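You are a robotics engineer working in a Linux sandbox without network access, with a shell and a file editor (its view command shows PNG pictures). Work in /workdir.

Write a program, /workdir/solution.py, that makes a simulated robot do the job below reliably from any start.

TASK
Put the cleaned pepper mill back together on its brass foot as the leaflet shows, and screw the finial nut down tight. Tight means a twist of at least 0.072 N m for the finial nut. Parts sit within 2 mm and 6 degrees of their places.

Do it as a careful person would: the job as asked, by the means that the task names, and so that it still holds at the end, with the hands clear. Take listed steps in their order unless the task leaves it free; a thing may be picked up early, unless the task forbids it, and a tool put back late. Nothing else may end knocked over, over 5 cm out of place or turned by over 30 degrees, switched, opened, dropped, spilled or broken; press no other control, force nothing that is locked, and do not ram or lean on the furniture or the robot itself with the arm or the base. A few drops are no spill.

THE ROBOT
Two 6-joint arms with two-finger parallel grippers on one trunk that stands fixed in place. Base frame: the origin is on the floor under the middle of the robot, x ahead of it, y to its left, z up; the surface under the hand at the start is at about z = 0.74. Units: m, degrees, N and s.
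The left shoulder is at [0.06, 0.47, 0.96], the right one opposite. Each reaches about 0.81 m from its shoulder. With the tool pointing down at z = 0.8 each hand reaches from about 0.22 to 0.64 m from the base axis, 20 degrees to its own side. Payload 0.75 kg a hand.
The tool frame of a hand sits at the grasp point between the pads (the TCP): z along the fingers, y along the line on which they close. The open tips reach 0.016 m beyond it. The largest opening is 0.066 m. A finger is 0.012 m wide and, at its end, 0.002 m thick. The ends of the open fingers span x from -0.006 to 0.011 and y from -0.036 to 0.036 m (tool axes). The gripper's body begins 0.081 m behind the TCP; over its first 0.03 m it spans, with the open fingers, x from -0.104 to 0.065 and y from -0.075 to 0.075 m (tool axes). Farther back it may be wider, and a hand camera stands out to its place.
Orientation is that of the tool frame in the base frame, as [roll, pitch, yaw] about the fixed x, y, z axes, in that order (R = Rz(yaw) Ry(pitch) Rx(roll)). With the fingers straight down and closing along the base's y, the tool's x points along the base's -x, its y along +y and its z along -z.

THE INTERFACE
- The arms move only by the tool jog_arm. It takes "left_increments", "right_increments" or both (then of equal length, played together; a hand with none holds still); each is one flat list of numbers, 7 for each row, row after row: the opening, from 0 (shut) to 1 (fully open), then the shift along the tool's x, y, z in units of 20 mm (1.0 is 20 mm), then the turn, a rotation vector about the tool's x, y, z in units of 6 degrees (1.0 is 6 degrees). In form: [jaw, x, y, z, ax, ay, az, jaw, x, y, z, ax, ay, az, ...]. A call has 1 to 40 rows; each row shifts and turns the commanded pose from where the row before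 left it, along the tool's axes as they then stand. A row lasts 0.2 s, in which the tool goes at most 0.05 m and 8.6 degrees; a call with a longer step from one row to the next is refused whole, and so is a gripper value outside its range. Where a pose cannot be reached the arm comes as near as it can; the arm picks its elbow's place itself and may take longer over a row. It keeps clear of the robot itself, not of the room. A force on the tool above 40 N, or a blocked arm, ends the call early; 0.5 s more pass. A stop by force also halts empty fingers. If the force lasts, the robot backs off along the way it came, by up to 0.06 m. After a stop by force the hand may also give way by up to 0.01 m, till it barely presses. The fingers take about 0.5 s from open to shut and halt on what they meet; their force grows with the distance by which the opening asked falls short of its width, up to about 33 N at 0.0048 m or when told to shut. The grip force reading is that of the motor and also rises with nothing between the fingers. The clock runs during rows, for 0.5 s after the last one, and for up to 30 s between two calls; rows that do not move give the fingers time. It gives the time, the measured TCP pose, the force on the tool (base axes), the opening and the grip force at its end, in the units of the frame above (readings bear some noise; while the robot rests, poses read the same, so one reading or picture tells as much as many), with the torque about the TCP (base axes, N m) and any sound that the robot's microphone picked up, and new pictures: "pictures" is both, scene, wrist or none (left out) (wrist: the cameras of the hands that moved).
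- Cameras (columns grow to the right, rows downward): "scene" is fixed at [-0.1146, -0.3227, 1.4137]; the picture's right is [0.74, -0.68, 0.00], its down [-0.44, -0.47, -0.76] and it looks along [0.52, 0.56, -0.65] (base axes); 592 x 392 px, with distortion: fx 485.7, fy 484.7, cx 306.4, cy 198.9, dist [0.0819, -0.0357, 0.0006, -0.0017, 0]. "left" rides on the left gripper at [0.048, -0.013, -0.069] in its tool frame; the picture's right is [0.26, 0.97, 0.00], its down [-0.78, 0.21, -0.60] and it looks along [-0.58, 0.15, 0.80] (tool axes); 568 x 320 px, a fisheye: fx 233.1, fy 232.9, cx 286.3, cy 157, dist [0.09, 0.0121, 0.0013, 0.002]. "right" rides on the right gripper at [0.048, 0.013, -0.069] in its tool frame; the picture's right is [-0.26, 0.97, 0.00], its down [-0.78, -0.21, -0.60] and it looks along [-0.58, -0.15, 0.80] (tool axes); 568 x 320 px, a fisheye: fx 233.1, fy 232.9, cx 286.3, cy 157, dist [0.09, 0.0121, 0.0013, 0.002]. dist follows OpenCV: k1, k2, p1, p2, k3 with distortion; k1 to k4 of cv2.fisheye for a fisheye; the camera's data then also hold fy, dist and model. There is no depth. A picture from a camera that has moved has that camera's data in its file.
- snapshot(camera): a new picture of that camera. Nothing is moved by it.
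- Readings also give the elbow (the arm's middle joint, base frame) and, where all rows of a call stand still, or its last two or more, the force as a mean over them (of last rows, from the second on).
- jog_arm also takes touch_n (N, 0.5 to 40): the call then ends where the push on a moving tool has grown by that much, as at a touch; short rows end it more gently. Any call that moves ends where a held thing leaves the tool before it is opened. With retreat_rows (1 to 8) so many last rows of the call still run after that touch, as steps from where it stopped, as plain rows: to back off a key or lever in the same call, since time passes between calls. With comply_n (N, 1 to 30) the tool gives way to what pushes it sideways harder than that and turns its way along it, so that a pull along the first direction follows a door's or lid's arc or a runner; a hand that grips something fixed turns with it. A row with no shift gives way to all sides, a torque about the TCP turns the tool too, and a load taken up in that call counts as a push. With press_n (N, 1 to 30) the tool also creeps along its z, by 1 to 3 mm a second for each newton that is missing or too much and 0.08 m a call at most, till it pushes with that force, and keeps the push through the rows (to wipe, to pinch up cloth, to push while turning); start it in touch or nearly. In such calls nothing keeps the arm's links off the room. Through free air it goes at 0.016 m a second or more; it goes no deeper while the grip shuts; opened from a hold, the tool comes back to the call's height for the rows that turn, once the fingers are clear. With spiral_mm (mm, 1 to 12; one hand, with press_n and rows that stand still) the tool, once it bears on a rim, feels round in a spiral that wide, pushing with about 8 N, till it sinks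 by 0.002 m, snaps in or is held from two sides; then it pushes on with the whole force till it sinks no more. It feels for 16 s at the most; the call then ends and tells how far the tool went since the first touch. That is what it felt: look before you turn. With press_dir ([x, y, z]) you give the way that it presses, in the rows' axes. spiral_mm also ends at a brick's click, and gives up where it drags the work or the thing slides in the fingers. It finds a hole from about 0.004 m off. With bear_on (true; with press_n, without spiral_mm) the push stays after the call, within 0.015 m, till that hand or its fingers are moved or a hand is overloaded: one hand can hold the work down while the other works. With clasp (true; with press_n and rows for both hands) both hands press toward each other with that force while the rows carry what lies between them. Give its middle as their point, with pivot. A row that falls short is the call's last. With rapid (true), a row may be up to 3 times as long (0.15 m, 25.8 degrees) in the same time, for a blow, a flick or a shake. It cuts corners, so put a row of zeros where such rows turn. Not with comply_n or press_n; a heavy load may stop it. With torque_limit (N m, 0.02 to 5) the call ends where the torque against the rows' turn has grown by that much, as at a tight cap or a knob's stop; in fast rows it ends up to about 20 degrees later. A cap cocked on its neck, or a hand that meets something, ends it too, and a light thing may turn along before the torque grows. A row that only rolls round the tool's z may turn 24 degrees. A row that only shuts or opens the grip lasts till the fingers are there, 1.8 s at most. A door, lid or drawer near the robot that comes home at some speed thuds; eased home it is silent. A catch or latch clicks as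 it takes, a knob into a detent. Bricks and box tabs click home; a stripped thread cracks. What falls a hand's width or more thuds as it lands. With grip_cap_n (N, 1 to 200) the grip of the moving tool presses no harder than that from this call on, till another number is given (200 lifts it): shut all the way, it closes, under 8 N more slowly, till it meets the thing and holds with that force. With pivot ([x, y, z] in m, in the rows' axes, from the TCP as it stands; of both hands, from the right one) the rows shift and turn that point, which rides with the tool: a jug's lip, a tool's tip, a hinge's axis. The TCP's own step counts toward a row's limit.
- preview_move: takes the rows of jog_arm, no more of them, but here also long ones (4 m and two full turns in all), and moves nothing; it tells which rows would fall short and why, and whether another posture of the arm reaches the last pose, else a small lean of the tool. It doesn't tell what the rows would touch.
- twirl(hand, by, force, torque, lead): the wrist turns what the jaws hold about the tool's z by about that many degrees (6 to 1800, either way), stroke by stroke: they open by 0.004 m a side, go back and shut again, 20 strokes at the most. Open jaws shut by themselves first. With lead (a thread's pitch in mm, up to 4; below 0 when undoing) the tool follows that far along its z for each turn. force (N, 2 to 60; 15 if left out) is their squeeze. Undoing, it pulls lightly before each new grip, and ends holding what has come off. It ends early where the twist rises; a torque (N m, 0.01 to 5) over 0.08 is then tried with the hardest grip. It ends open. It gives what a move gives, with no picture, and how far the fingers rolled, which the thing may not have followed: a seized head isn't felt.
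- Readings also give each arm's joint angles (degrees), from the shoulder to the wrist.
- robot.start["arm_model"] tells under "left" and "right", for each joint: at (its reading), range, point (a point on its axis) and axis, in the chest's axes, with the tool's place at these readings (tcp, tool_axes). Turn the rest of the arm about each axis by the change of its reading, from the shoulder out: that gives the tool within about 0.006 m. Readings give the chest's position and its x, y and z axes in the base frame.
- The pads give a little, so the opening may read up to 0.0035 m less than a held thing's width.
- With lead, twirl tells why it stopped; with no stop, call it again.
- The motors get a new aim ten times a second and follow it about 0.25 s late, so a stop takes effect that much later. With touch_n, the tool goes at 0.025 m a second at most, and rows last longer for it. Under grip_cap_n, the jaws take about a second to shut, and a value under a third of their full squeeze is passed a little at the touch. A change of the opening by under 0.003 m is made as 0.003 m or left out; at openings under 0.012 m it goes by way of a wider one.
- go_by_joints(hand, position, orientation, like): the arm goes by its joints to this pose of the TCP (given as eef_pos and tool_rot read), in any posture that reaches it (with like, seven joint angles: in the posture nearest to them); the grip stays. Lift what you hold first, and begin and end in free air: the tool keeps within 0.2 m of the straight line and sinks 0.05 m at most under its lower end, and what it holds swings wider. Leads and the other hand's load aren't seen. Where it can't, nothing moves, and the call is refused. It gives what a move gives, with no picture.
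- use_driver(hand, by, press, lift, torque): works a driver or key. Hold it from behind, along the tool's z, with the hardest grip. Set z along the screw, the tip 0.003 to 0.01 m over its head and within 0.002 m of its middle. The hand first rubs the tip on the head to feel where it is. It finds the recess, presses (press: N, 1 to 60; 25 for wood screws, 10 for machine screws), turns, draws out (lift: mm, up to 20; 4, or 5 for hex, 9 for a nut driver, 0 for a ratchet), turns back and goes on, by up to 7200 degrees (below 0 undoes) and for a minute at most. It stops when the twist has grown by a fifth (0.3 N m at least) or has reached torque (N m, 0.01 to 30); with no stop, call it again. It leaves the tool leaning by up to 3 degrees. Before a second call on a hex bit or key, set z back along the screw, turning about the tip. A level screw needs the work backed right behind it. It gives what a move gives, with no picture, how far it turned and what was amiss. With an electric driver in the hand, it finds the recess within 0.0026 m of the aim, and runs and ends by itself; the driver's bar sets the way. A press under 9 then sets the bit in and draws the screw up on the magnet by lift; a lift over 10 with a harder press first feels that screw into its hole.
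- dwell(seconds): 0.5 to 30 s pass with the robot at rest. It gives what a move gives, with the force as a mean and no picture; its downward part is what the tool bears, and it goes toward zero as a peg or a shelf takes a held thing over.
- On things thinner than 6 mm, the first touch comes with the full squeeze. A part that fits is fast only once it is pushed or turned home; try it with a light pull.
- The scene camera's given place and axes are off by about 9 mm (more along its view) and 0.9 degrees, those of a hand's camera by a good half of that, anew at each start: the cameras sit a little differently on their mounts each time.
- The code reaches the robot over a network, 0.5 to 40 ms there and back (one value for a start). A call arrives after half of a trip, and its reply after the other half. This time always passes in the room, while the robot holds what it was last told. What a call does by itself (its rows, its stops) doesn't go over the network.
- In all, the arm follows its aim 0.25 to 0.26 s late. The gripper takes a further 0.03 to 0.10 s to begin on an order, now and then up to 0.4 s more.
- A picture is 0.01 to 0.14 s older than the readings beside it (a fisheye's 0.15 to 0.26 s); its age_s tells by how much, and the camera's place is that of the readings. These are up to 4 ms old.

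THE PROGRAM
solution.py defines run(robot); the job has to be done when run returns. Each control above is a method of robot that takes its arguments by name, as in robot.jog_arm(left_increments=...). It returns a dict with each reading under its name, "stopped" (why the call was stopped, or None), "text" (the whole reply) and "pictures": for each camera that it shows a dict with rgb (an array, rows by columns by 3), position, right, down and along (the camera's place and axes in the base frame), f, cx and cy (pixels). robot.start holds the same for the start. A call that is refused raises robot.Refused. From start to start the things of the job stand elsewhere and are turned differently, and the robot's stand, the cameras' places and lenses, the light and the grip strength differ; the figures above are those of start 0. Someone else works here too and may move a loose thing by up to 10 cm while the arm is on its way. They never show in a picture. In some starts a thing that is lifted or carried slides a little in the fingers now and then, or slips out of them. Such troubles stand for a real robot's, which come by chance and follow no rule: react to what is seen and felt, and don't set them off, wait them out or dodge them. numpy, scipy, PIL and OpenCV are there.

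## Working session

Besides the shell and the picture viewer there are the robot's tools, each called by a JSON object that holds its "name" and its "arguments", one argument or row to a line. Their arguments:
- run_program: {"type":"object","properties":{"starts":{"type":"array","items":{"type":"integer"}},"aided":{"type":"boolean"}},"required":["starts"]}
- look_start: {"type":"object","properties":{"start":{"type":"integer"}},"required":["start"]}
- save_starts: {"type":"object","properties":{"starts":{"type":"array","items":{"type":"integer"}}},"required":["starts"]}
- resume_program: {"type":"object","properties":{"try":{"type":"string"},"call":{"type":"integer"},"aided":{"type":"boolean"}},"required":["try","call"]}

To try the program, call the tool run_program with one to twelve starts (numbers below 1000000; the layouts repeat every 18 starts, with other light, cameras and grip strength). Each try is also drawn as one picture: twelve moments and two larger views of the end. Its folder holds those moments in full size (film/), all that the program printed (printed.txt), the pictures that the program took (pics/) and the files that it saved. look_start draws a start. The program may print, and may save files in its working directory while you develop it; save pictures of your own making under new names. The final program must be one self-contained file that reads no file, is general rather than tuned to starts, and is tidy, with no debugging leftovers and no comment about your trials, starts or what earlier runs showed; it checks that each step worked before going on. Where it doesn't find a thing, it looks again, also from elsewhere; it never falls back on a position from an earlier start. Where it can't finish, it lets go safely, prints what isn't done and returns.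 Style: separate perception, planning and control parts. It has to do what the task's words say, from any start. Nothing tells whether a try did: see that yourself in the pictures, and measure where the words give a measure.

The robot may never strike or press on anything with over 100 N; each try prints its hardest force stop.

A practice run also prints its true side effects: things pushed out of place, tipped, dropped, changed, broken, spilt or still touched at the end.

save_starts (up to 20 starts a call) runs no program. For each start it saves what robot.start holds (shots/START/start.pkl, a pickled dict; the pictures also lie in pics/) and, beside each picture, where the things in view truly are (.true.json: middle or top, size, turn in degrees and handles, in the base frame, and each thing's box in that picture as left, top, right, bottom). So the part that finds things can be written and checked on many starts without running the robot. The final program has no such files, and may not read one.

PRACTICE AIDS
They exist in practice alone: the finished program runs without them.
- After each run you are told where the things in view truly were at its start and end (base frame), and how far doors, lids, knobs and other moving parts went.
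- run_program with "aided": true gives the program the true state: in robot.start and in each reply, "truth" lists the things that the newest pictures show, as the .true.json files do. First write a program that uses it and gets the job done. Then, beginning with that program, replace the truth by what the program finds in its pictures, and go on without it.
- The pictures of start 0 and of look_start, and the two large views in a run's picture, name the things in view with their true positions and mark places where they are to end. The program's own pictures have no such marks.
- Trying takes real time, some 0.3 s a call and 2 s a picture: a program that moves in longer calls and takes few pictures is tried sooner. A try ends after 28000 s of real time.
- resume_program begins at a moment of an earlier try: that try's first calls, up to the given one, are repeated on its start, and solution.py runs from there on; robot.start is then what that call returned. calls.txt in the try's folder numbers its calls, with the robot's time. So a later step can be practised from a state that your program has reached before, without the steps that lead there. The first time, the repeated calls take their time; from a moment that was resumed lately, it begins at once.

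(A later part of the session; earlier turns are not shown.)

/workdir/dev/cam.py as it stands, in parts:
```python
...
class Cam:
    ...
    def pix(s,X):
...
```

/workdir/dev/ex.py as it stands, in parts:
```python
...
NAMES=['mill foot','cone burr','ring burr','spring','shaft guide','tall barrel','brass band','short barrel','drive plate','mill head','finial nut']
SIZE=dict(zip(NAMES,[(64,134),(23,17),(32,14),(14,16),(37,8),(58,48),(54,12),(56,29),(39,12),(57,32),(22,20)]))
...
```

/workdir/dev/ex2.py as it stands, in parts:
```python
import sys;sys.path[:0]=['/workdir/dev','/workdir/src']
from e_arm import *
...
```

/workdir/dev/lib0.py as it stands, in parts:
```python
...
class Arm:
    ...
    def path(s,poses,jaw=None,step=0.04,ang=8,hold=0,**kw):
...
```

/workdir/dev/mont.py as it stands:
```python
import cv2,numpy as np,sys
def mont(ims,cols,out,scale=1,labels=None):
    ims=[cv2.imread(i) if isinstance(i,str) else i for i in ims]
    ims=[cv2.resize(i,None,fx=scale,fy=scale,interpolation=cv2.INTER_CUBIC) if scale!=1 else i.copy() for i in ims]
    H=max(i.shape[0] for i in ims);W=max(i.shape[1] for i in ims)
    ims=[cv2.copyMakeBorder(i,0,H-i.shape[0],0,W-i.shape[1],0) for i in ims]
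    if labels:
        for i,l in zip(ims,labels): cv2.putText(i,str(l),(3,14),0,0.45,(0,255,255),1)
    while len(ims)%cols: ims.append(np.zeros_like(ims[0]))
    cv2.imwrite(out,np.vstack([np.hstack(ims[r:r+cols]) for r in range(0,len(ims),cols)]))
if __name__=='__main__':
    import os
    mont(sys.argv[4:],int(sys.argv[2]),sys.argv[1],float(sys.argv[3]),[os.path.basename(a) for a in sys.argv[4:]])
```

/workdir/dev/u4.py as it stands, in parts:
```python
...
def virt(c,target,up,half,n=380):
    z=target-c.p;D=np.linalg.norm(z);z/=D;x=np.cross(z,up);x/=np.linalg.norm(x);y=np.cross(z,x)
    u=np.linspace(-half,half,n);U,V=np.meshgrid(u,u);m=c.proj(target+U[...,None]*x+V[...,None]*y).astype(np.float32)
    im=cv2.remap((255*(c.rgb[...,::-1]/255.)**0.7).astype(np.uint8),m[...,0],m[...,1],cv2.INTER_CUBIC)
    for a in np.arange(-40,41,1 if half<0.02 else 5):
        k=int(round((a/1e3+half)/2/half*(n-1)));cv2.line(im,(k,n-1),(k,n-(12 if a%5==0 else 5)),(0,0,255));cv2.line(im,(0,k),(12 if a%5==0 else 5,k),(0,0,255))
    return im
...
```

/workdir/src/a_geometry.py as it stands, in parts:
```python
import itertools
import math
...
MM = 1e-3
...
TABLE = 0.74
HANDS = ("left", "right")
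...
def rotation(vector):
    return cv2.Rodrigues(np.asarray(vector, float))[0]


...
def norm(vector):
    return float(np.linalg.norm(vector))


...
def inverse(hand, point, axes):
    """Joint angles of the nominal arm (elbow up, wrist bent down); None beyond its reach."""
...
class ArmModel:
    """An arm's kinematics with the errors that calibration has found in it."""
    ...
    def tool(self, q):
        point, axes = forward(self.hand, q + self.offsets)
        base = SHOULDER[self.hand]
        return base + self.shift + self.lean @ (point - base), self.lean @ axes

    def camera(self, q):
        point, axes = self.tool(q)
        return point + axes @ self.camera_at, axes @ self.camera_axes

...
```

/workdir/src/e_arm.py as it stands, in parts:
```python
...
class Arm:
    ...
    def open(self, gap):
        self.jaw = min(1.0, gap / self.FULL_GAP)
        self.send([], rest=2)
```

```bash
cd /workdir; cat dev/survey0.py; cat dev/t8.py; python3 - <<'E'
import pickle,sys
sys.path.insert(0,'dev')
import mont
ims=[];lab=[]
for s,ks in ((0,(0,3)),(5,(1,8)),(11,(2,5)),(16,(4,9)),(3,(6,))):
    log=pickle.load(open(f'runs/005_start{s}/log.pkl','rb'));c=[r for r in log if r.get('tag')=='cal']
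    for k in ks: ims.append(list(c[k]['pictures'].values())[0]['rgb'][...,::-1]);lab.append((s,k))
mont.mont(ims,3,'v/a.png',1,lab)
print(c[0].keys(),list(c[0]['pictures'].values())[0].keys())
E
```

```text
from lib0 import *
VIEWS={'left':[((0.42,0.38,0.95),-45,0),((0.26,0.38,0.95),10,10),((0.25,0.17,0.95),-25,0),((0.28,0.02,0.94),35,0),((0.38,0.08,0.95),-10,-15),((0.45,0.22,0.95),15,8),((0.36,0.28,0.93),-85,10)],
'right':[((0.40,-0.22,0.95),10,8),((0.25,-0.2,0.95),-10,0),((0.28,-0.01,0.94),-30,0),((0.38,-0.07,0.95),10,-15),((0.44,-0.12,0.95),-10,0),((0.36,-0.14,0.93),85,10)]}
PARK={'left':[0.33,0.50,1.04],'right':[0.33,-0.47,1.04]}
def survey(robot,arms):
    for h,A in arms.items():
        A.path([([*A.p[:2],1.04],A.R),(PARK[h],DOWN)])
    for h,A in arms.items():
        for P,yaw,tilt in VIEWS[h]:
            R=Rz(yaw)@Ry(tilt)@DOWN;ok,q=reachable(A,P,R)
            if not ok: print('skip',h,P,q);continue
            A.go(P,R,hold=2)
            if extra(A.r): print(extra(A.r))
            A.snap('cal')
        for j in (0.7,0.45,0.25):
            A.go(A.p,jaw=j,hold=2);A.snap('jaw')
        A.path([([*A.p[:2],0.97],A.R),(PARK[h],DOWN)],jaw=1)
import sys;sys.path.insert(0,'/workdir/dev')
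from cam import *
from mont import mont
from scipy.optimize import least_squares
from scipy.sparse import lil_matrix
_,_,NOM=pickle.load(open('v/finger.pkl','rb'))
def samp(im,uv): return cv2.remap(im,uv[...,0].astype(np.float32),uv[...,1].astype(np.float32),cv2.INTER_LINEAR)
D={}
for s in (0,1,2,3,4,5,6,8,11,12,13,16):
    log=[r for r in pickle.load(open(f'runs/005_start{s}/log.pkl','rb')) if 'tag' in r]
    for i,r in enumerate(log):
        if r['tag']=='jaw' or (i+1<len(log) and log[i+1]['tag']=='jaw'):
            h=list(r['pictures'])[0];c=Cam(r['pictures'][h])
            im=cv2.GaussianBlur(c.rgb.astype(np.float32),(0,0),0.7)
            D.setdefault((s,h),[]).append((c,r['last'][h+'_finger_gap'],im))
m0=np.array([-3.5,16,7, 6.5,1.5, 12,14, -20,0., 0,0])
def segs(m):
    xa,z,xb,cx,cy,dx,dy,ex,ey,ya,yb=m
    A=[xa,ya,z];B=[xb,yb,z];C=[cx,cy,z];Dd=[dx,dy,-14];E=[ex,ey,-34]
    return [(A,B,0.2,0.8,6),(C,Dd,0.1,0.8,10),(A,E,0.06,0.55,12)]
def pts(m,g):
    P=[];Tn=[]
    for sg in (-1,1):
        for k,(a,b,t0,t1,n) in enumerate(segs(m)):
            a=np.array(a,float);b=np.array(b,float);t=np.linspace(t0,t1,n)[:,None]
            X=(a+t*(b-a))/1e3;X[:,1]+=g/2;X[:,1]*=sg;d=(b-a)*[1,sg,1]*sg*(-1 if k==2 else 1)
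            P.append(X);Tn.append(np.tile(d/np.linalg.norm(d),(n,1)))
    return np.concatenate(P),np.concatenate(Tn)
def proj(c,h,x,P): return c.pix((P-NOM[h][0]-x[:3])@(rot(x[3:])@NOM[h][1]))
def normals(c,h,x,P,T):
    u=proj(c,h,x,P);t=proj(c,h,x,P+T*1e-4)-u;t/=np.linalg.norm(t,axis=1)[:,None];return u,np.c_[t[:,1],-t[:,0]]
def edges(im,u,n,w):
    t=np.arange(-w-1,w+1.01,0.25);S=samp(im,u[:,None]+t[None,:,None]*n[:,None])[...,1]
    G=S[:,4:]-S[:,:-4];t=t[2:-2]
    i=G[:,1:-1].argmax(1)+1;r=np.arange(len(u));a,b,c=G[r,i-1],G[r,i],G[r,i+1]
    return t[i]+0.25*np.clip(0.5*(a-c)/np.minimum(a-2*b+c,-1e-6),-1,1),b
X={k:np.zeros(6) for k in D};m=m0.copy()
def coarse(k,m):
    gr=np.arange(-12,12.1,1)/1e3
    G=np.stack(np.meshgrid(gr,gr,np.arange(-14,14.1,2)/1e3,indexing='ij'),-1).reshape(-1,3);sc=0
    for c,g,im in D[k]:
        P,T=pts(m,g);u,n=normals(c,k[1],np.zeros(6),P,T)
        U=c.pix((P[None]-NOM[k[1]][0]-G[:,None])@NOM[k[1]][1]);L=np.log(im+10);F=cv2.GaussianBlur(2*L[...,1]-L[...,0]-L[...,2]+0.2*L[...,1],(0,0),1)
        sc=sc+np.clip(samp(F,U+2*n)-samp(F,U-2*n),-0.3,0.4).mean(1)
    return np.r_[G[sc.argmax()],0,0,0]
N=len(m0)
def fit(keys,m,ws):
  for w in ws:
    E={k:[] for k in keys}
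    for k in keys:
        for c,g,im in D[k]:
            P,T=pts(m,g);u,n=normals(c,k[1],X[k],P,T);d,s=edges(im,u,n,w);E[k].append((u+d[:,None]*n,n,np.clip((s-4)/15,0,1)))
    def f(v):
        out=[]
        for i,k in enumerate(keys):
            x=v[N+6*i:N+6+6*i]
            for (c,g,im),(e,n,wt) in zip(D[k],E[k]): out.append(((proj(c,k[1],x,pts(v[:N],g)[0])-e)*n).sum(1)*wt)
            out.append(0.3*x/[.004,.004,.004,.005,.005,.005])
        return np.concatenate(out+[(v[:N]-m0)*0.01])
    v=np.concatenate([m]+[X[k] for k in keys]);per=56*4+6
    for it in range(4):
        r=f(v);J=np.zeros((len(r),len(v)))
        for j in range(N): d=v.copy();d[j]+=1e-3;J[:,j]=(f(d)-r)/1e-3
        for j in range(6):
            d=v.copy();d[N+j::6]+=1e-6;g=(f(d)-r)/1e-6
            for i in range(len(keys)): J[i*per:(i+1)*per,N+6*i+j]=g[i*per:(i+1)*per]
        wt=1/np.sqrt(1+(r/0.4)**2)
        for i in range(len(keys)): wt[(i+1)*per-6:(i+1)*per]=1
        v-=np.linalg.lstsq(J*wt[:,None],r*wt,rcond=None)[0]
    m=v[:N]
    for i,k in enumerate(keys): X[k]=v[N+6*i:N+6+6*i]
    print(w,m,np.median(np.abs(r)),np.percentile(np.abs(r),90),flush=True)
  return m
for k in D: X[k]=coarse(k,m)
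m=fit(list(D),m,[6,4,3])
for k in D: X[k]=coarse(k,m)
m=fit(list(D),m,[3,2,2])
A=np.array(list(X.values()));print('mean',A.mean(0)*1e3,'std',A.std(0)*1e3)
for k in D: print(k,(X[k][:3]*1e3).round(1),np.degrees(X[k][3:]).round(2))
out=[]
for j,k in enumerate(list(D)[:24:2]):
    c,g,im=D[k][j%4];im=cv2.resize(c.rgb[...,::-1],None,fx=2,fy=2,interpolation=cv2.INTER_CUBIC)
    for u in proj(c,k[1],X[k],pts(m,g)[0]): cv2.circle(im,tuple(int(a) for a in (u*2+.5)*16),16,(0,0,255),-1,16,4)
    out.append(im[120:420,300:850])
mont(out,3,'v/a.png')
pickle.dump((m,X,NOM),open('v/finger2.pkl','wb'))
dict_keys(['stopped', 'text', 'taken', 'truth', 'pictures', 'tag', 'last']) dict_keys(['position', 'right', 'down', 'along', 'f', 'cx', 'cy', 'fy', 'dist', 'model', 'age_s', 'rgb'])
```

View /workdir/v/a.png

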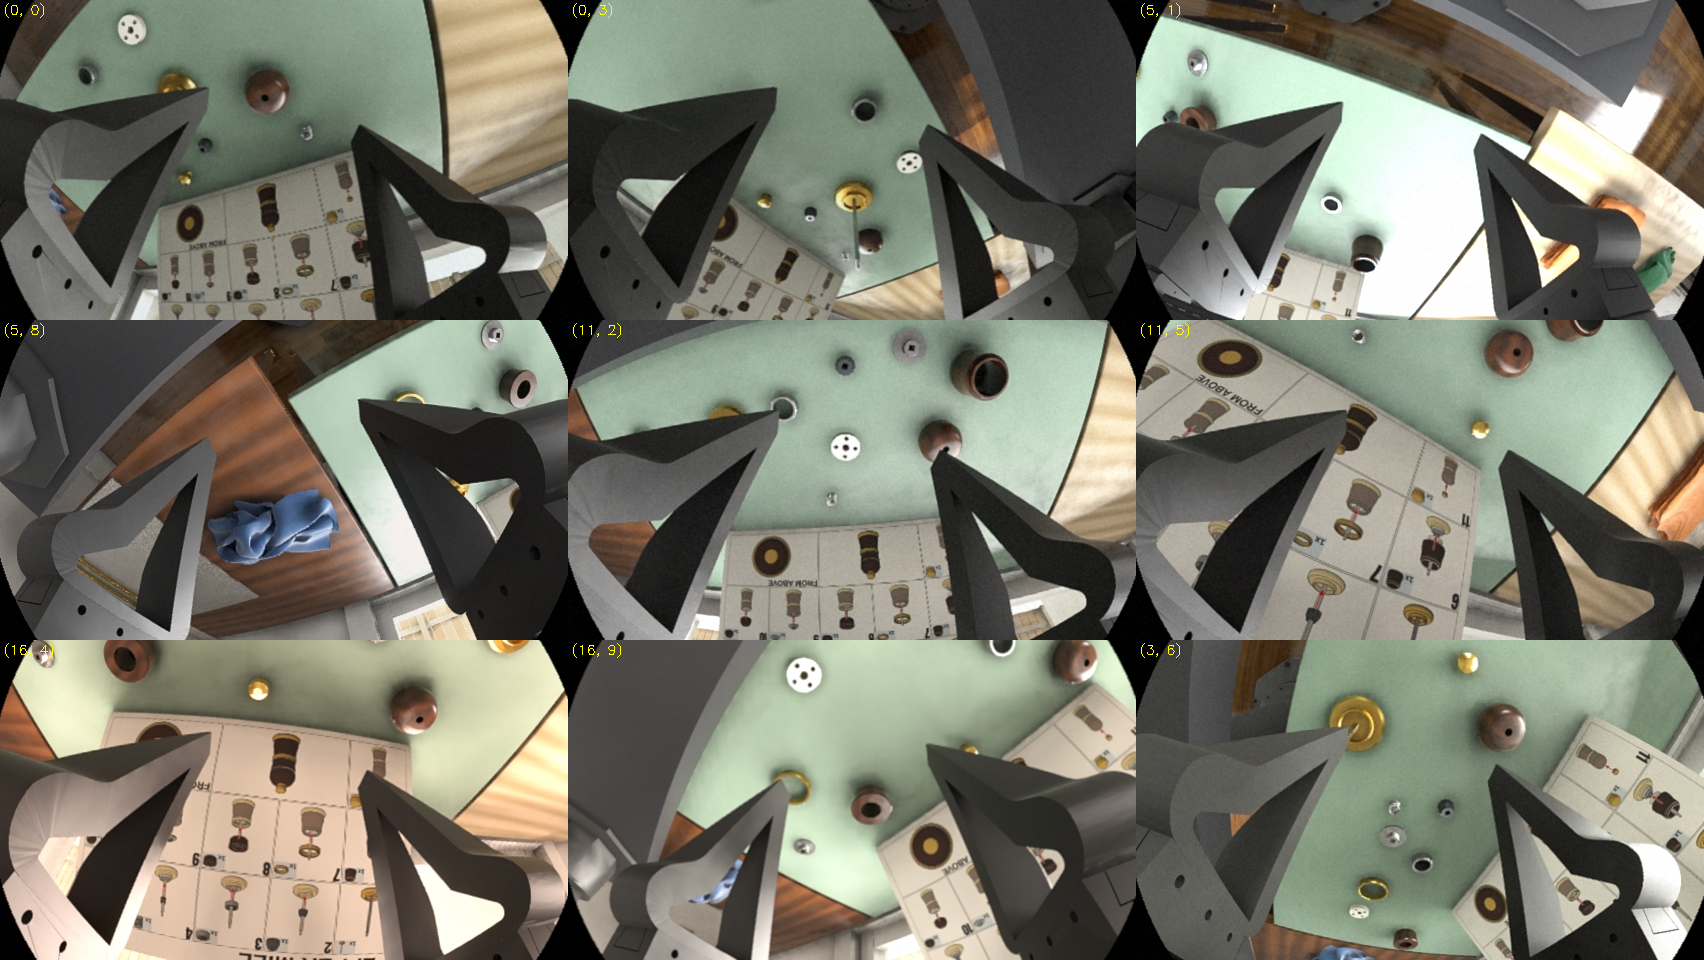

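```bash
cd /workdir; cat > dev/w5.py <<'E'
from u4 import *
ims=[];lab=[]
for r in log:
    t=r.get('tag') or ''
    if t.startswith('pre ') or t in('foot',):
        n=t.split(' ',1)[1] if ' ' in t else 'mill foot';c=Cam(list(r['pictures'].values())[0]);c.p,c.R=r['cam'];b=np.array(tr(r,n)[0])
        if n=='mill foot': b[2]=0.75
        ims.append(virt(c,b,np.array([0,0,1.]),SIZE[n][0]/2e3+0.009));lab.append(t)
mont.mont(ims,4,'v/a.png',1,lab)
E
python3 dev/w5.py
```

```text
(no output)
```

View /workdir/v/a.png

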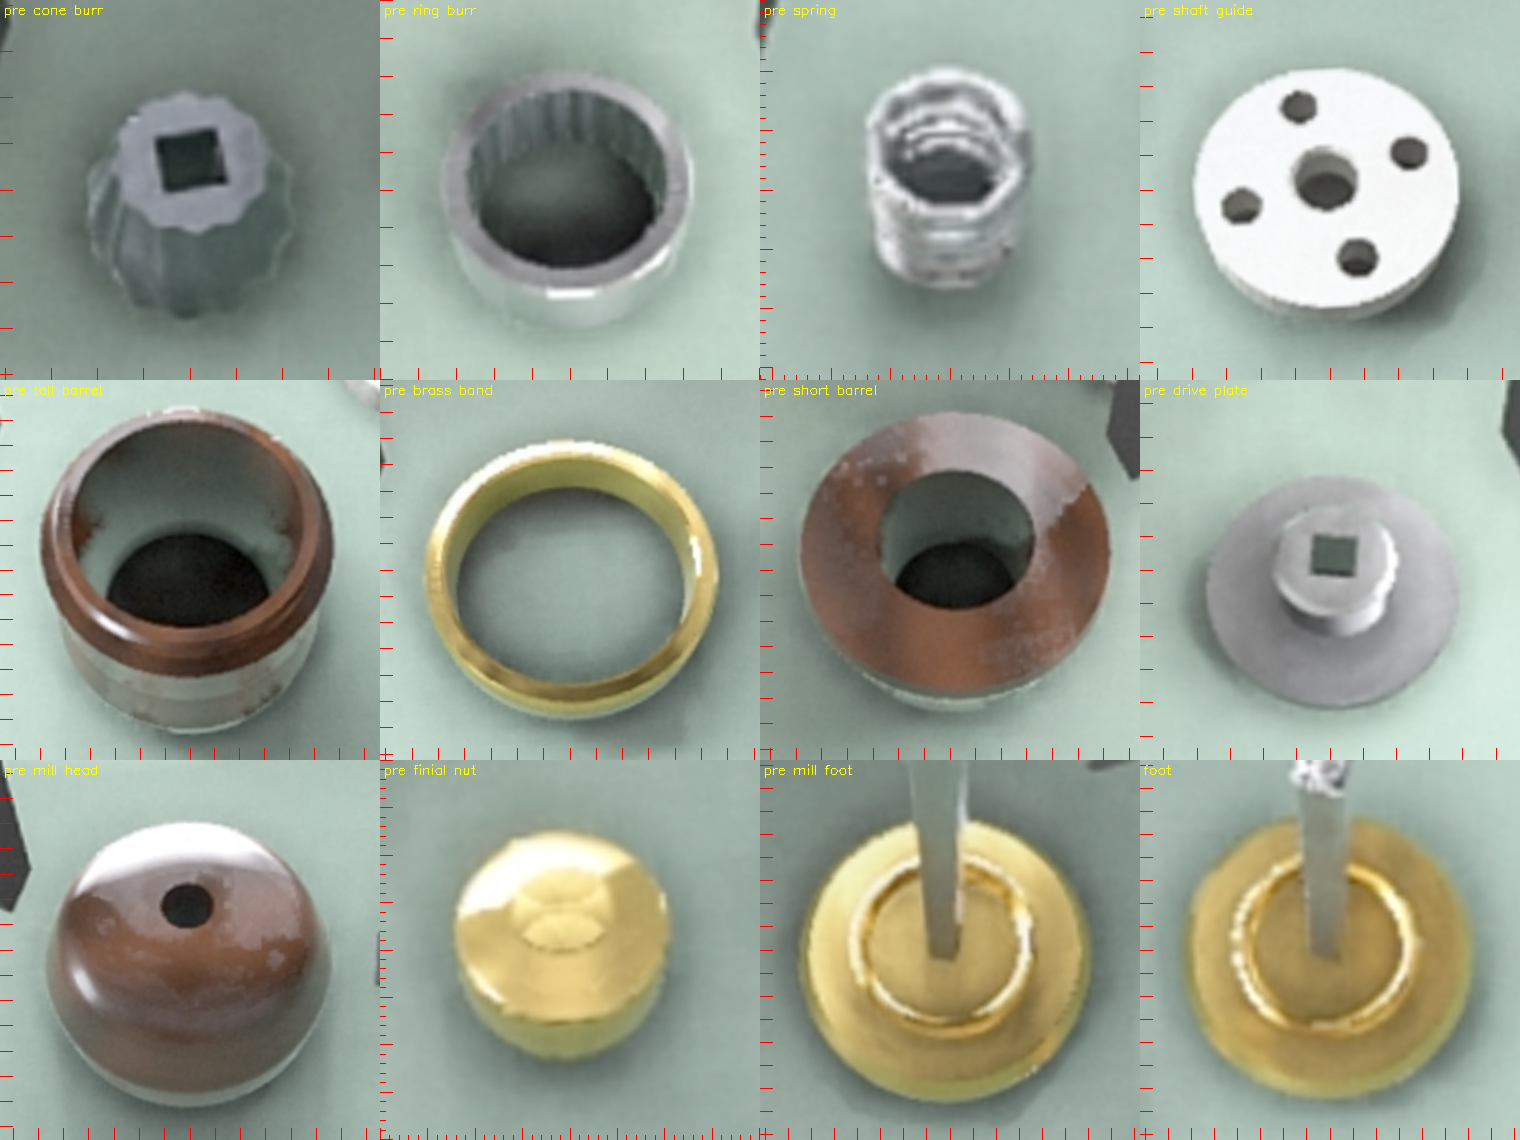

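```bash
cd /workdir; python3 - <<'E'
import pickle,numpy as np
m,X,NOM=pickle.load(open('v/finger2.pkl','rb'));print(m,NOM)
A=np.array([v for k,v in X.items()]);print(A.mean(0)*1e3,A.std(0)*1e3)
log=pickle.load(open('runs/005_start0/log.pkl','rb'));c=[r for r in log if r.get('tag')=='cal'][0];print(c['text'],c['taken'],c['truth'][:2]);print({k:v for k,v in c['pictures']['left'].items() if k!='rgb'})
E
cat > src/b_parts.py <<'E'
from a_geometry import *
# =====================================================================
# The parts of the mill
# =====================================================================

class Shape:
    """A solid of revolution, given by its outline (radius, height in mm) from the inside of its underside round."""

    CELL = 0.1 * MM

    def __init__(self, *outline):
        self.outline = np.array(outline, float) * MM
        self.radius, self.height = self.outline.max(0)
        size = (self.outline.max(0) / self.CELL).astype(int)[::-1] + 8
        solid = cv2.fillPoly(np.zeros(size, np.uint8), [np.round(self.outline / self.CELL).astype(np.int32)], 1)
        self.solid = cv2.erode(solid, np.ones((7, 7), np.uint8)) > 0

    def hides(self, points, eye):
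        """Which points, in the shape's axes, it hides from an eye."""
        reach = min(math.hypot(self.height, 2 * self.radius), 0.12)
        sight = (eye - points) / np.linalg.norm(eye - points, axis=1, keepdims=True)
        path = points[:, None] + sight[:, None] * np.arange(0.5 * MM, reach, 1.2 * MM)[:, None]
        rows, columns = (path[..., 2] / self.CELL).astype(int), (np.hypot(path[..., 0], path[..., 1]) / self.CELL).astype(int)
        inside = (rows >= 0) & (rows < self.solid.shape[0]) & (columns < self.solid.shape[1])
        return (self.solid[rows * inside, columns * inside] & inside).any(1)

    def contours(self, eye, spacing):
        """Points and directions of the rims and outlines that an eye sees."""
        sides = np.roll(self.outline, -1, 0) - self.outline
        normals = np.c_[sides[:, 1], -sides[:, 0]] / np.linalg.norm(sides, axis=1, keepdims=True)
        away, heading = math.hypot(eye[0], eye[1]), math.atan2(eye[1], eye[0])
        points, directions = [], []
        for (r, z), side, normal, before in zip(self.outline, sides, normals, np.roll(normals, 1, 0)):
            angles = np.linspace(0, 2 * math.pi, int(2 * math.pi * r / spacing), endpoint=False)
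            fronts = [n[0] * (away * np.cos(angles - heading) - r) + n[1] * (eye[2] - z) > 0 for n in (normal, before)]
            angles = angles[fronts[0] | fronts[1] if normal @ before < 0.6 else fronts[0] ^ fronts[1]]
            points.append(np.c_[r * np.cos(angles), r * np.sin(angles), np.full(len(angles), z)])
            directions.append(np.c_[-np.sin(angles), np.cos(angles), np.zeros(len(angles))])
            graze = normal[0] * r - normal[1] * (eye[2] - z)
            if normal[0] > 0 and abs(graze) < normal[0] * away:
                count = max(1, round(norm(side) * away / norm(eye) / spacing))
                along = (r, z) + side * ((np.arange(count) + 0.5) / count)[:, None]
                for angle in heading + math.acos(graze / (normal[0] * away)) * np.array([-1, 1]):
                    spread = np.array([[math.cos(angle), math.sin(angle), 0], [0, 0, 1]])
                    points.append(along @ spread)
                    directions.append(np.tile(side @ spread / norm(side), (count, 1)))
        points, directions = np.concatenate(points), np.concatenate(directions)
        seen = ~self.hides(points, eye)
        return points[seen], directions[seen]
E
cat > dev/shapes0.py <<'E'
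from b_parts import *
OUT={
'mill foot':[(0,0),(32,0),(32,8),(30,10),(19,12),(19,17),(16.3,17),(16.3,12),(0,12)],
'cone burr':[(3.6,0),(11.2,0),(10.3,7),(7.3,17),(3.6,17)],
'ring burr':[(13.5,0),(16,0),(16,14),(13,14),(11.5,7)],
'spring':[(5,0),(7,0),(7,15),(5,15)],
'shaft guide':[(4.6,0),(18.5,0),(18.5,8),(4.6,8)],
'tall barrel':[(20,0),(29,0),(25.5,42),(23.5,42),(23.5,48),(20,48)],
'brass band':[(24,0),(27,0),(27,11),(24,12)],
'short barrel':[(13,0),(23,0),(23,5.5),(26,5.5),(28,29),(13,29)],
'drive plate':[(3.6,0),(19.5,0),(19.5,2.5),(8,2.5),(8.5,12),(3.6,12)],
'mill head':[(4.5,0),(28.5,0),(28.3,8),(26,18),(21,26),(13,31),(4.5,32)],
'finial nut':[(0,0),(9,0),(9,3),(11,9),(11,17),(5,20),(0,20)]}
E
cat > dev/w6.py <<'E'
import sys;sys.path[:0]=['/workdir/dev','/workdir/src']
from cam import Cam;import mont,pickle
from a_geometry import *
m,X,NOM=pickle.load(open('v/finger2.pkl','rb'))
H=np.array([(-0.6,0,15.2),(9.1,0,15.2),(9.2,2,15.2),(-0.6,2,15.2),(15.1,14.5,-14),(-18.3,4.9,-34),(-28,8,-60),(22,30,-25),(26,42,-40),(26,42,-60),(-28,42,-60),(20,6,-34),(24,8,-50)])*MM
ims=[]
for s in (0,16):
    log=[r for r in pickle.load(open(f'runs/005_start{s}/log.pkl','rb')) if 'tag' in r]
    for i,r in enumerate(log):
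        if r['tag']=='jaw' or (i+1<len(log) and log[i+1]['tag']=='jaw'):
            h=list(r['pictures'])[0];c=Cam(r['pictures'][h]);g=r['last'][h+'_finger_gap'];x=X[s,h]
            if (h=='left')!=(s==0): continue
            im=(255*(c.rgb[...,::-1]/255.)**0.7).astype(np.uint8).copy()
            for sg in (-1,1):
                P=(H+[0,g/2,0])*[1,sg,1];C=(P-NOM[h][0]-x[:3])@(rotation(x[3:])@NOM[h][1])
                for k,u in enumerate(c.pix(C)): cv2.circle(im,tuple(int(a) for a in u),2,(0,0,255),-1);cv2.putText(im,str(k),tuple(int(a) for a in u),0,0.35,(0,255,255))
            ims.append(im)
mont.mont(ims,3,'v/a.png')
E
python3 dev/w6.py
```

```text
[ -0.57848643  15.19028954   2.16361438   9.17084736   1.96795185
  15.10068177  14.53128093 -18.29576171   4.88676834  -0.07257078
   0.04392081] {'left': (array([ 0.04767375, -0.01257328, -0.06971158]), array([[ 2.56611708e-01, -7.75369185e-01, -5.77020848e-01],
       [ 9.66514489e-01,  2.06119757e-01,  1.52854141e-01],
       [ 4.17006296e-04, -5.96923172e-01,  8.02298294e-01]])), 'right': (array([ 0.04755767,  0.01264511, -0.06927627]), array([[-2.55506203e-01, -7.75601274e-01, -5.77199483e-01],
       [ 9.66807398e-01, -2.04857686e-01, -1.52698344e-01],
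       [ 1.89279979e-04, -5.97056105e-01,  8.02199459e-01]]))}
[-0.00426407  0.91029376  0.0781692   0.50619537  0.14919617  0.49926284] [3.45678308 2.79366482 5.19327302 4.78014683 3.95098697 4.80536951]
taken  [{'name': 'mill foot', 'centre': [0.406, 0.215, 0.807], 'size': [0.064, 0.064, 0.134], 'yaw': 147.0, 'tilt': 0, 'foot_top_z': [0.74, 0.874]}, {'name': 'cone burr', 'centre': [0.49, 0.203, 0.749], 'size': [0.023, 0.023, 0.017], 'yaw': 158.0, 'tilt': 0, 'foot_top_z': [0.74, 0.757]}]
{'position': array([0.3755, 0.406 , 1.0191]), 'right': array([ 0.4943,  0.8692, -0.0067]), 'down': array([ 0.7012, -0.3943,  0.594 ]), 'along': array([ 0.5136, -0.2983, -0.8045]), 'f': 233.1, 'cx': 286.3, 'cy': 157.0, 'fy': 232.9, 'dist': array([0.09  , 0.0121, 0.0013, 0.002 ]), 'model': 'fisheye', 'age_s': 0.19}
```

View /workdir/v/a.png

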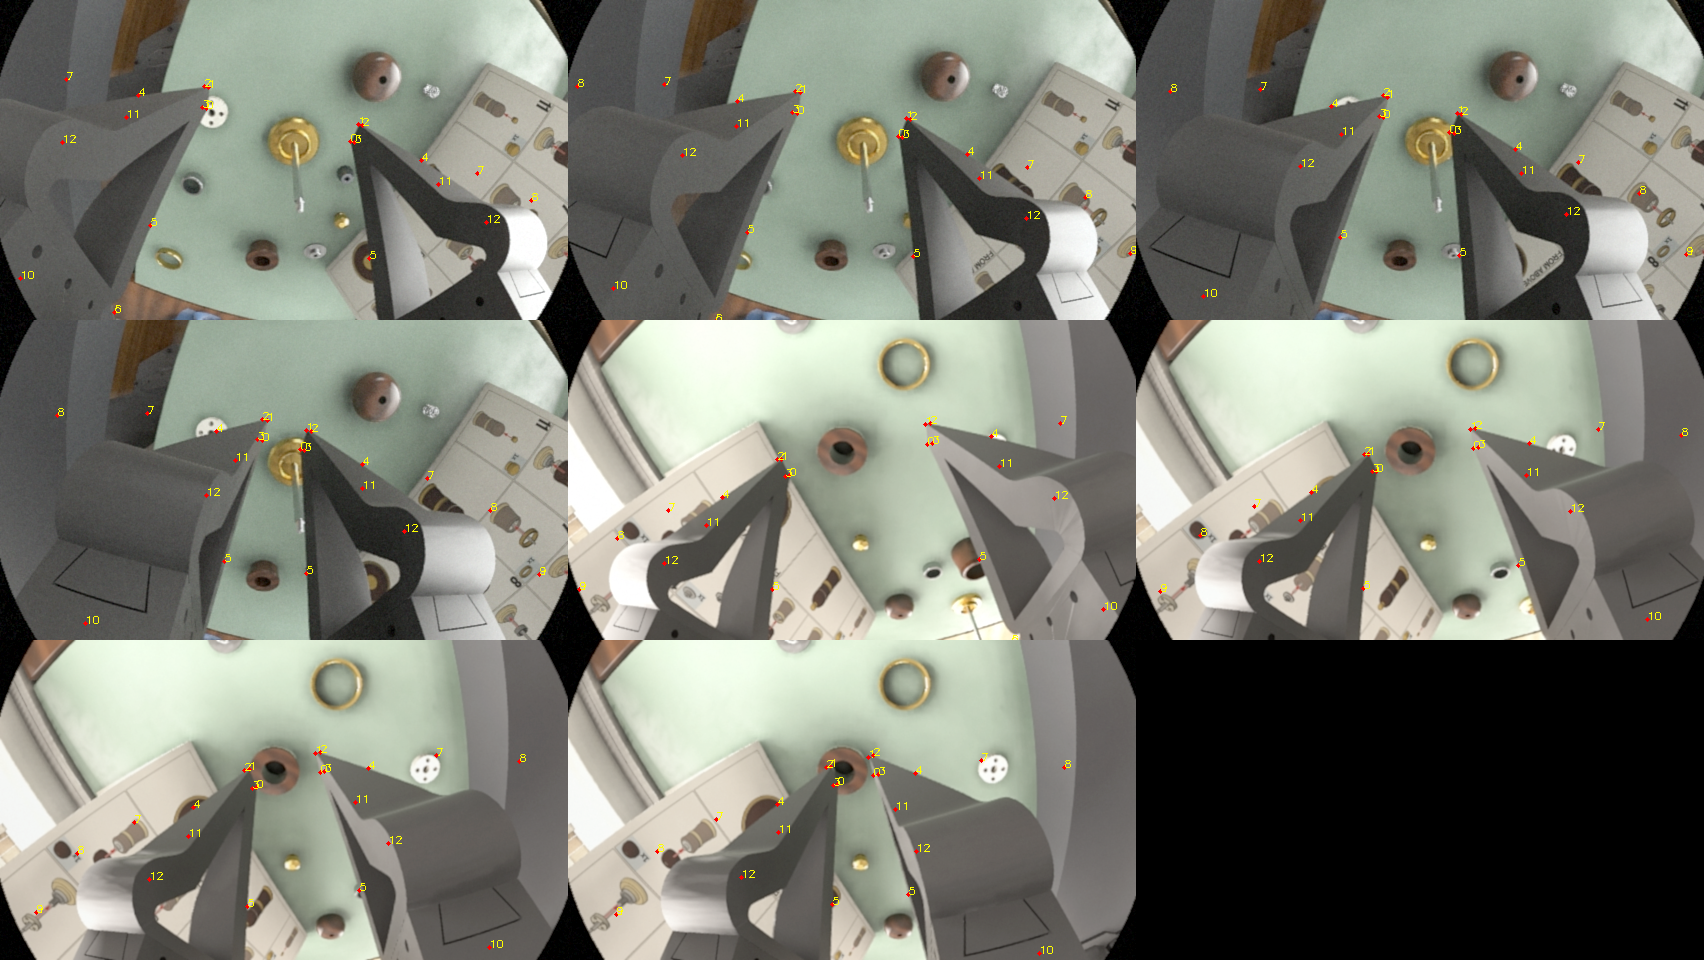

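```bash
cd /workdir; cat > src/c_pictures.py <<'E'
from b_parts import *
# =====================================================================
# Perception: pictures and what can be measured in one
# =====================================================================

WORK_AREA = np.array([[0.17, -0.40], [0.70, 0.58]])     # where on the table things are looked for
FINGER_END = 0.016                                      # tool z of the fingers' ends

# A finger in tool axes (mm, y from its pad outward): three edges that a hand's camera sees, and its hull.
FINGER_EDGES = np.array([[(1.4, 0, 15.2), (7.2, 0, 15.2)], [(9.8, 3.2, 12.3), (13.9, 12.0, -8.2)],
                         [(-10.3, 2.7, -11.9), (-1.6, 0.2, 12.2)]]) * MM
FINGER_HULL = np.array([(-0.6, 0, 15.2), (9.1, 0, 15.2), (9.2, 2, 15.2), (15.1, 14.5, -14), (19, 23, -30), (20, 45, -45),
                        (12, 75, -60), (-30, 60, -75), (-30, 7, -62), (-18.3, 4.9, -34), (24, 7, -50)]) * MM


def grid(*spans):
    return np.stack(np.meshgrid(*spans, indexing="ij"), -1).reshape(-1, len(spans))


def sample(image, pixels):
    """The image's values at pixels of any shape; zero outside it."""
    flat = pixels.reshape(-1, 2).astype(np.float32)
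    padded = np.resize(flat, (len(flat) // 512 + 1, 512, 2))
    values = cv2.remap(image, padded, None, cv2.INTER_CUBIC)
    return values.reshape(-1, *image.shape[2:])[:len(flat)].reshape(*pixels.shape[:-1], *image.shape[2:])


def climb(score, start, steps, rounds=4):
    """The nearest peak of a score that rates many parameter vectors at once; the steps halve each round."""
    best, moves = np.array(start, float), grid(*[[0, -1, 1]] * len(start)) * steps
    for _ in range(rounds):
        for _ in range(8):
            values = score(best + moves)
            best = best + moves[values.argmax()]
            if values.argmax() == 0:
                break
        moves = moves / 2
    return best, float(values.max())


class Picture:
    """A picture of a hand's fisheye camera, with the readings of the arm that carries it."""

    def __init__(self, data, model, q, gap):
        self.rgb, self.model, self.q, self.gap = data["rgb"], model, q, gap
        self.focal, self.middle = np.array([data["f"], data["fy"]]), np.array([data["cx"], data["cy"]])
        self.bend = np.r_[np.asarray(data["dist"])[::-1], 1.0]
        self.edge_maps = {}
        self.settle()

    def settle(self):
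        """Take the camera's place from the arm's model as it now stands."""
        self.eye, self.axes = self.model.camera(self.q)
        self.tool = self.model.tool(self.q)

    def project(self, points):
        local = (points - self.eye) @ self.axes
        spread = np.hypot(local[..., 0], local[..., 1]) + 1e-12
        angle = np.arctan2(spread, local[..., 2])
        return local[..., :2] * (angle * np.polyval(self.bend, angle ** 2) / spread)[..., None] * self.focal + self.middle

    def rays(self, pixels):
        """Lines of sight in the camera's axes."""
        flat = (pixels - self.middle) / self.focal
        spread = np.hypot(flat[..., 0], flat[..., 1]) + 1e-12
        angles = np.linspace(0, 1.6, 800)
        angle = np.interp(spread, angles * np.polyval(self.bend, angles ** 2), angles)
        return np.concatenate([flat * (np.sin(angle) / spread)[..., None], np.cos(angle)[..., None]], -1)

    def on_plane(self, pixels, z):
        rays = self.rays(pixels) @ self.axes.T
        return self.eye + rays * ((z - self.eye[2]) / np.minimum(rays[..., 2], -1e-3))[..., None]

    def pixel_size(self, point):
        return norm(point - self.eye) / self.focal[0]

    def from_tool(self, points):
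        return self.tool[0] + points @ self.tool[1].T

    def finger(self, points, side):
        return self.from_tool((points + [0, self.gap / 2, 0]) * [1, side, 1])

    @functools.cached_property
    def clear(self):
        """Mask of the pixels that show neither a finger nor the lens's rim."""
        mask = np.zeros(self.rgb.shape[:2], np.uint8)
        cv2.circle(mask, tuple(int(v) for v in self.middle), int(1.2 * self.focal[0]), 1, -1)
        for side in (-1, 1):
            cv2.fillConvexPoly(mask, cv2.convexHull(self.project(self.finger(FINGER_HULL, side)).round().astype(np.int32)), 0)
        return cv2.erode(mask, np.ones((5, 5), np.uint8), borderValue=0)

    def shows(self, points):
        columns, rows = np.moveaxis(self.project(points).round().astype(int), -1, 0)
        return self.clear[rows.clip(0, self.clear.shape[0] - 1), columns.clip(0, self.clear.shape[1] - 1)] > 0

    def edge_map(self, blur):
        """The colour gradient's outer product (xx, xy, yy) at each pixel."""
        if blur not in self.edge_maps:
            smooth = cv2.GaussianBlur(self.rgb.astype(np.float32), (0, 0), blur)
            dx, dy = (cv2.Scharr(smooth, -1, *order, scale=1 / 32) for order in ((1, 0), (0, 1)))
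            self.edge_maps[blur] = np.dstack([(dx * dx).mean(2), (dx * dy).mean(2), (dy * dy).mean(2)])
        return self.edge_maps[blur]

    def normals(self, points, directions):
        along = self.project(points + directions * 1e-4) - self.project(points)
        return along[..., ::-1] * [1, -1] / (np.linalg.norm(along, axis=-1, keepdims=True) + 1e-12)

    def edge_strength(self, points, normals, blur=0.6):
        """How plainly an edge with the given normal shows at each point: about 0 for none, 1 for a clear one."""
        xx, xy, yy = np.moveaxis(sample(self.edge_map(blur), self.project(points)), -1, 0)
        across = xx * normals[:, 0] ** 2 + 2 * xy * normals[:, 0] * normals[:, 1] + yy * normals[:, 1] ** 2
        across = np.sqrt(np.maximum(2 * across - xx - yy, 0))
        return np.log1p(across / 6) / 1.5

    @functools.cached_property
    def tones(self):
        return np.log(cv2.GaussianBlur(self.rgb.astype(np.float32), (0, 0), 1.0) + 10)

    @functools.cached_property
    def table(self):
        """For each pixel, the point of the table at which it looks."""
        rows, columns = self.rgb.shape[:2]
        return self.on_plane(grid(range(rows), range(columns))[:, ::-1], TABLE).reshape(rows, columns, 3)

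    @functools.cached_property
    def mat(self):
        """Mask of the bare mat: wide, even areas that are green or, in glare, fade from green to white."""
        near = ((self.table[..., :2] > WORK_AREA[0] - 0.05) & (self.table[..., :2] < WORK_AREA[1] + 0.05)).all(2)
        near &= self.clear > 0
        green = near & (self.tones @ [-1, 2, -1] > 0.12) & (self.tones[..., 1] > 4)
        if green.sum() < 500:
            return green
        slope = np.sqrt(self.edge_map(1.2)[..., 0] + self.edge_map(1.2)[..., 2])
        even = near & (slope < 1.5 + 2.5 * np.median(slope[green])) & (green | (self.tones[..., 1] > 5.1))
        count, labels = cv2.connectedComponents(even.astype(np.uint8), connectivity=4)
        areas = np.linalg.norm(self.table - self.eye, axis=2) ** 2 / self.focal[0] ** 2
        total, greens = (np.bincount(labels[mask], areas[mask], count) for mask in (even, even & green))
        return ((total > 0.05 ** 2) & (greens > 0.15 * total))[labels] & even

    def blobs(self):
        """Middles (pixels) and radii (m) of the patches that are not bare mat."""
        inside = ((self.table[..., :2] > WORK_AREA[0]) & (self.table[..., :2] < WORK_AREA[1])).all(2)
        depth = cv2.distanceTransform((~self.mat & (self.clear > 0)).astype(np.uint8), cv2.DIST_L2, 5)
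        depth = cv2.GaussianBlur(depth, (0, 0), 1.0)
        found = []
        peaks = np.argwhere(inside & (depth > 3) & (depth >= cv2.dilate(depth, np.ones((7, 7)))))
        for row, column in sorted(peaks, key=lambda peak: -depth[tuple(peak)]):
            pixel, radius = np.array([column, row], float), depth[row, column]
            ring = pixel + (1.35 * radius + 4) * np.c_[np.cos(np.arange(0, 6.28, 0.2)), np.sin(np.arange(0, 6.28, 0.2))]
            if sample(self.mat.astype(np.float32), ring).mean() > 0.4 and all(norm(pixel - p) > r for p, r in found):
                found.append((pixel, radius))
        return [(pixel, radius * self.pixel_size(self.on_plane(pixel, TABLE + 0.01))) for pixel, radius in found]
E
sed -i 's/^import itertools/import functools\nimport itertools/' src/a_geometry.py
cat > dev/sv.py <<'E'
"""survey data as Picture objects"""
import sys;sys.path[:0]=['/workdir/dev','/workdir/src']
from c_pictures import *
import pickle,mont,time
from ex import NAMES,world
np.set_printoptions(precision=2,suppress=True,linewidth=200)
STARTS=(0,1,2,3,4,5,6,8,11,12,13,16)
_,FX,NOM=pickle.load(open('/workdir/v/finger2.pkl','rb'))
def qof(r,h): return inverse(h,np.array(r[h+'_eef_pos']),Rotation.from_euler('xyz',r[h+'_tool_rot'],degrees=True).as_matrix())
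def load(s,mount=True):
    log=[r for r in pickle.load(open(f'/workdir/runs/005_start{s}/log.pkl','rb')) if 'tag' in r]
    M={h:ArmModel(h,NOM[h][1]) for h in HANDS}
    if mount:
        for h in HANDS: M[h].camera_at=NOM[h][0]+FX[s,h][:3]
    P=[]
    for r in log:
        h=list(r['pictures'])[0];p=Picture(r['pictures'][h],M[h],qof(r['last'],h),r['last'][h+'_finger_gap']);p.tag=r['tag'];p.truth=r['truth'];P.append(p)
    return M,P
E
cat > dev/w7.py <<'E'
from sv import *
ims=[];lab=[]
for s,ks in eval(sys.argv[1]):
    M,P=load(s);P=[p for p in P if p.tag=='cal']
    for k in ks:
        p=P[k];t=time.time();B=p.blobs();print(time.time()-t,end=' ');im=p.rgb[...,::-1].copy();im[p.mat]=im[p.mat]*[1,0.7,0.5];im[p.clear==0]//=3
        for u,r in B: cv2.circle(im,tuple(int(a) for a in u),int(r/p.pixel_size(p.on_plane(u,0.75))),(0,0,255))
        ims.append(im);lab.append((s,k))
mont.mont(ims,3,'v/a.png',1,lab)
E
python3 dev/w7.py "((0,(0,3)),(5,(1,2,9)),(11,(2,5)),(16,(4,9,12)),(3,(6,)),(8,(2,)))"
```

```text
0.05809593200683594 0.04740190505981445 0.04269242286682129 0.04909086227416992 0.04549717903137207 0.04463624954223633 0.04395937919616699 0.043820858001708984 0.0431971549987793 0.04983210563659668 0.04515671730041504 0.04447317123413086 
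```

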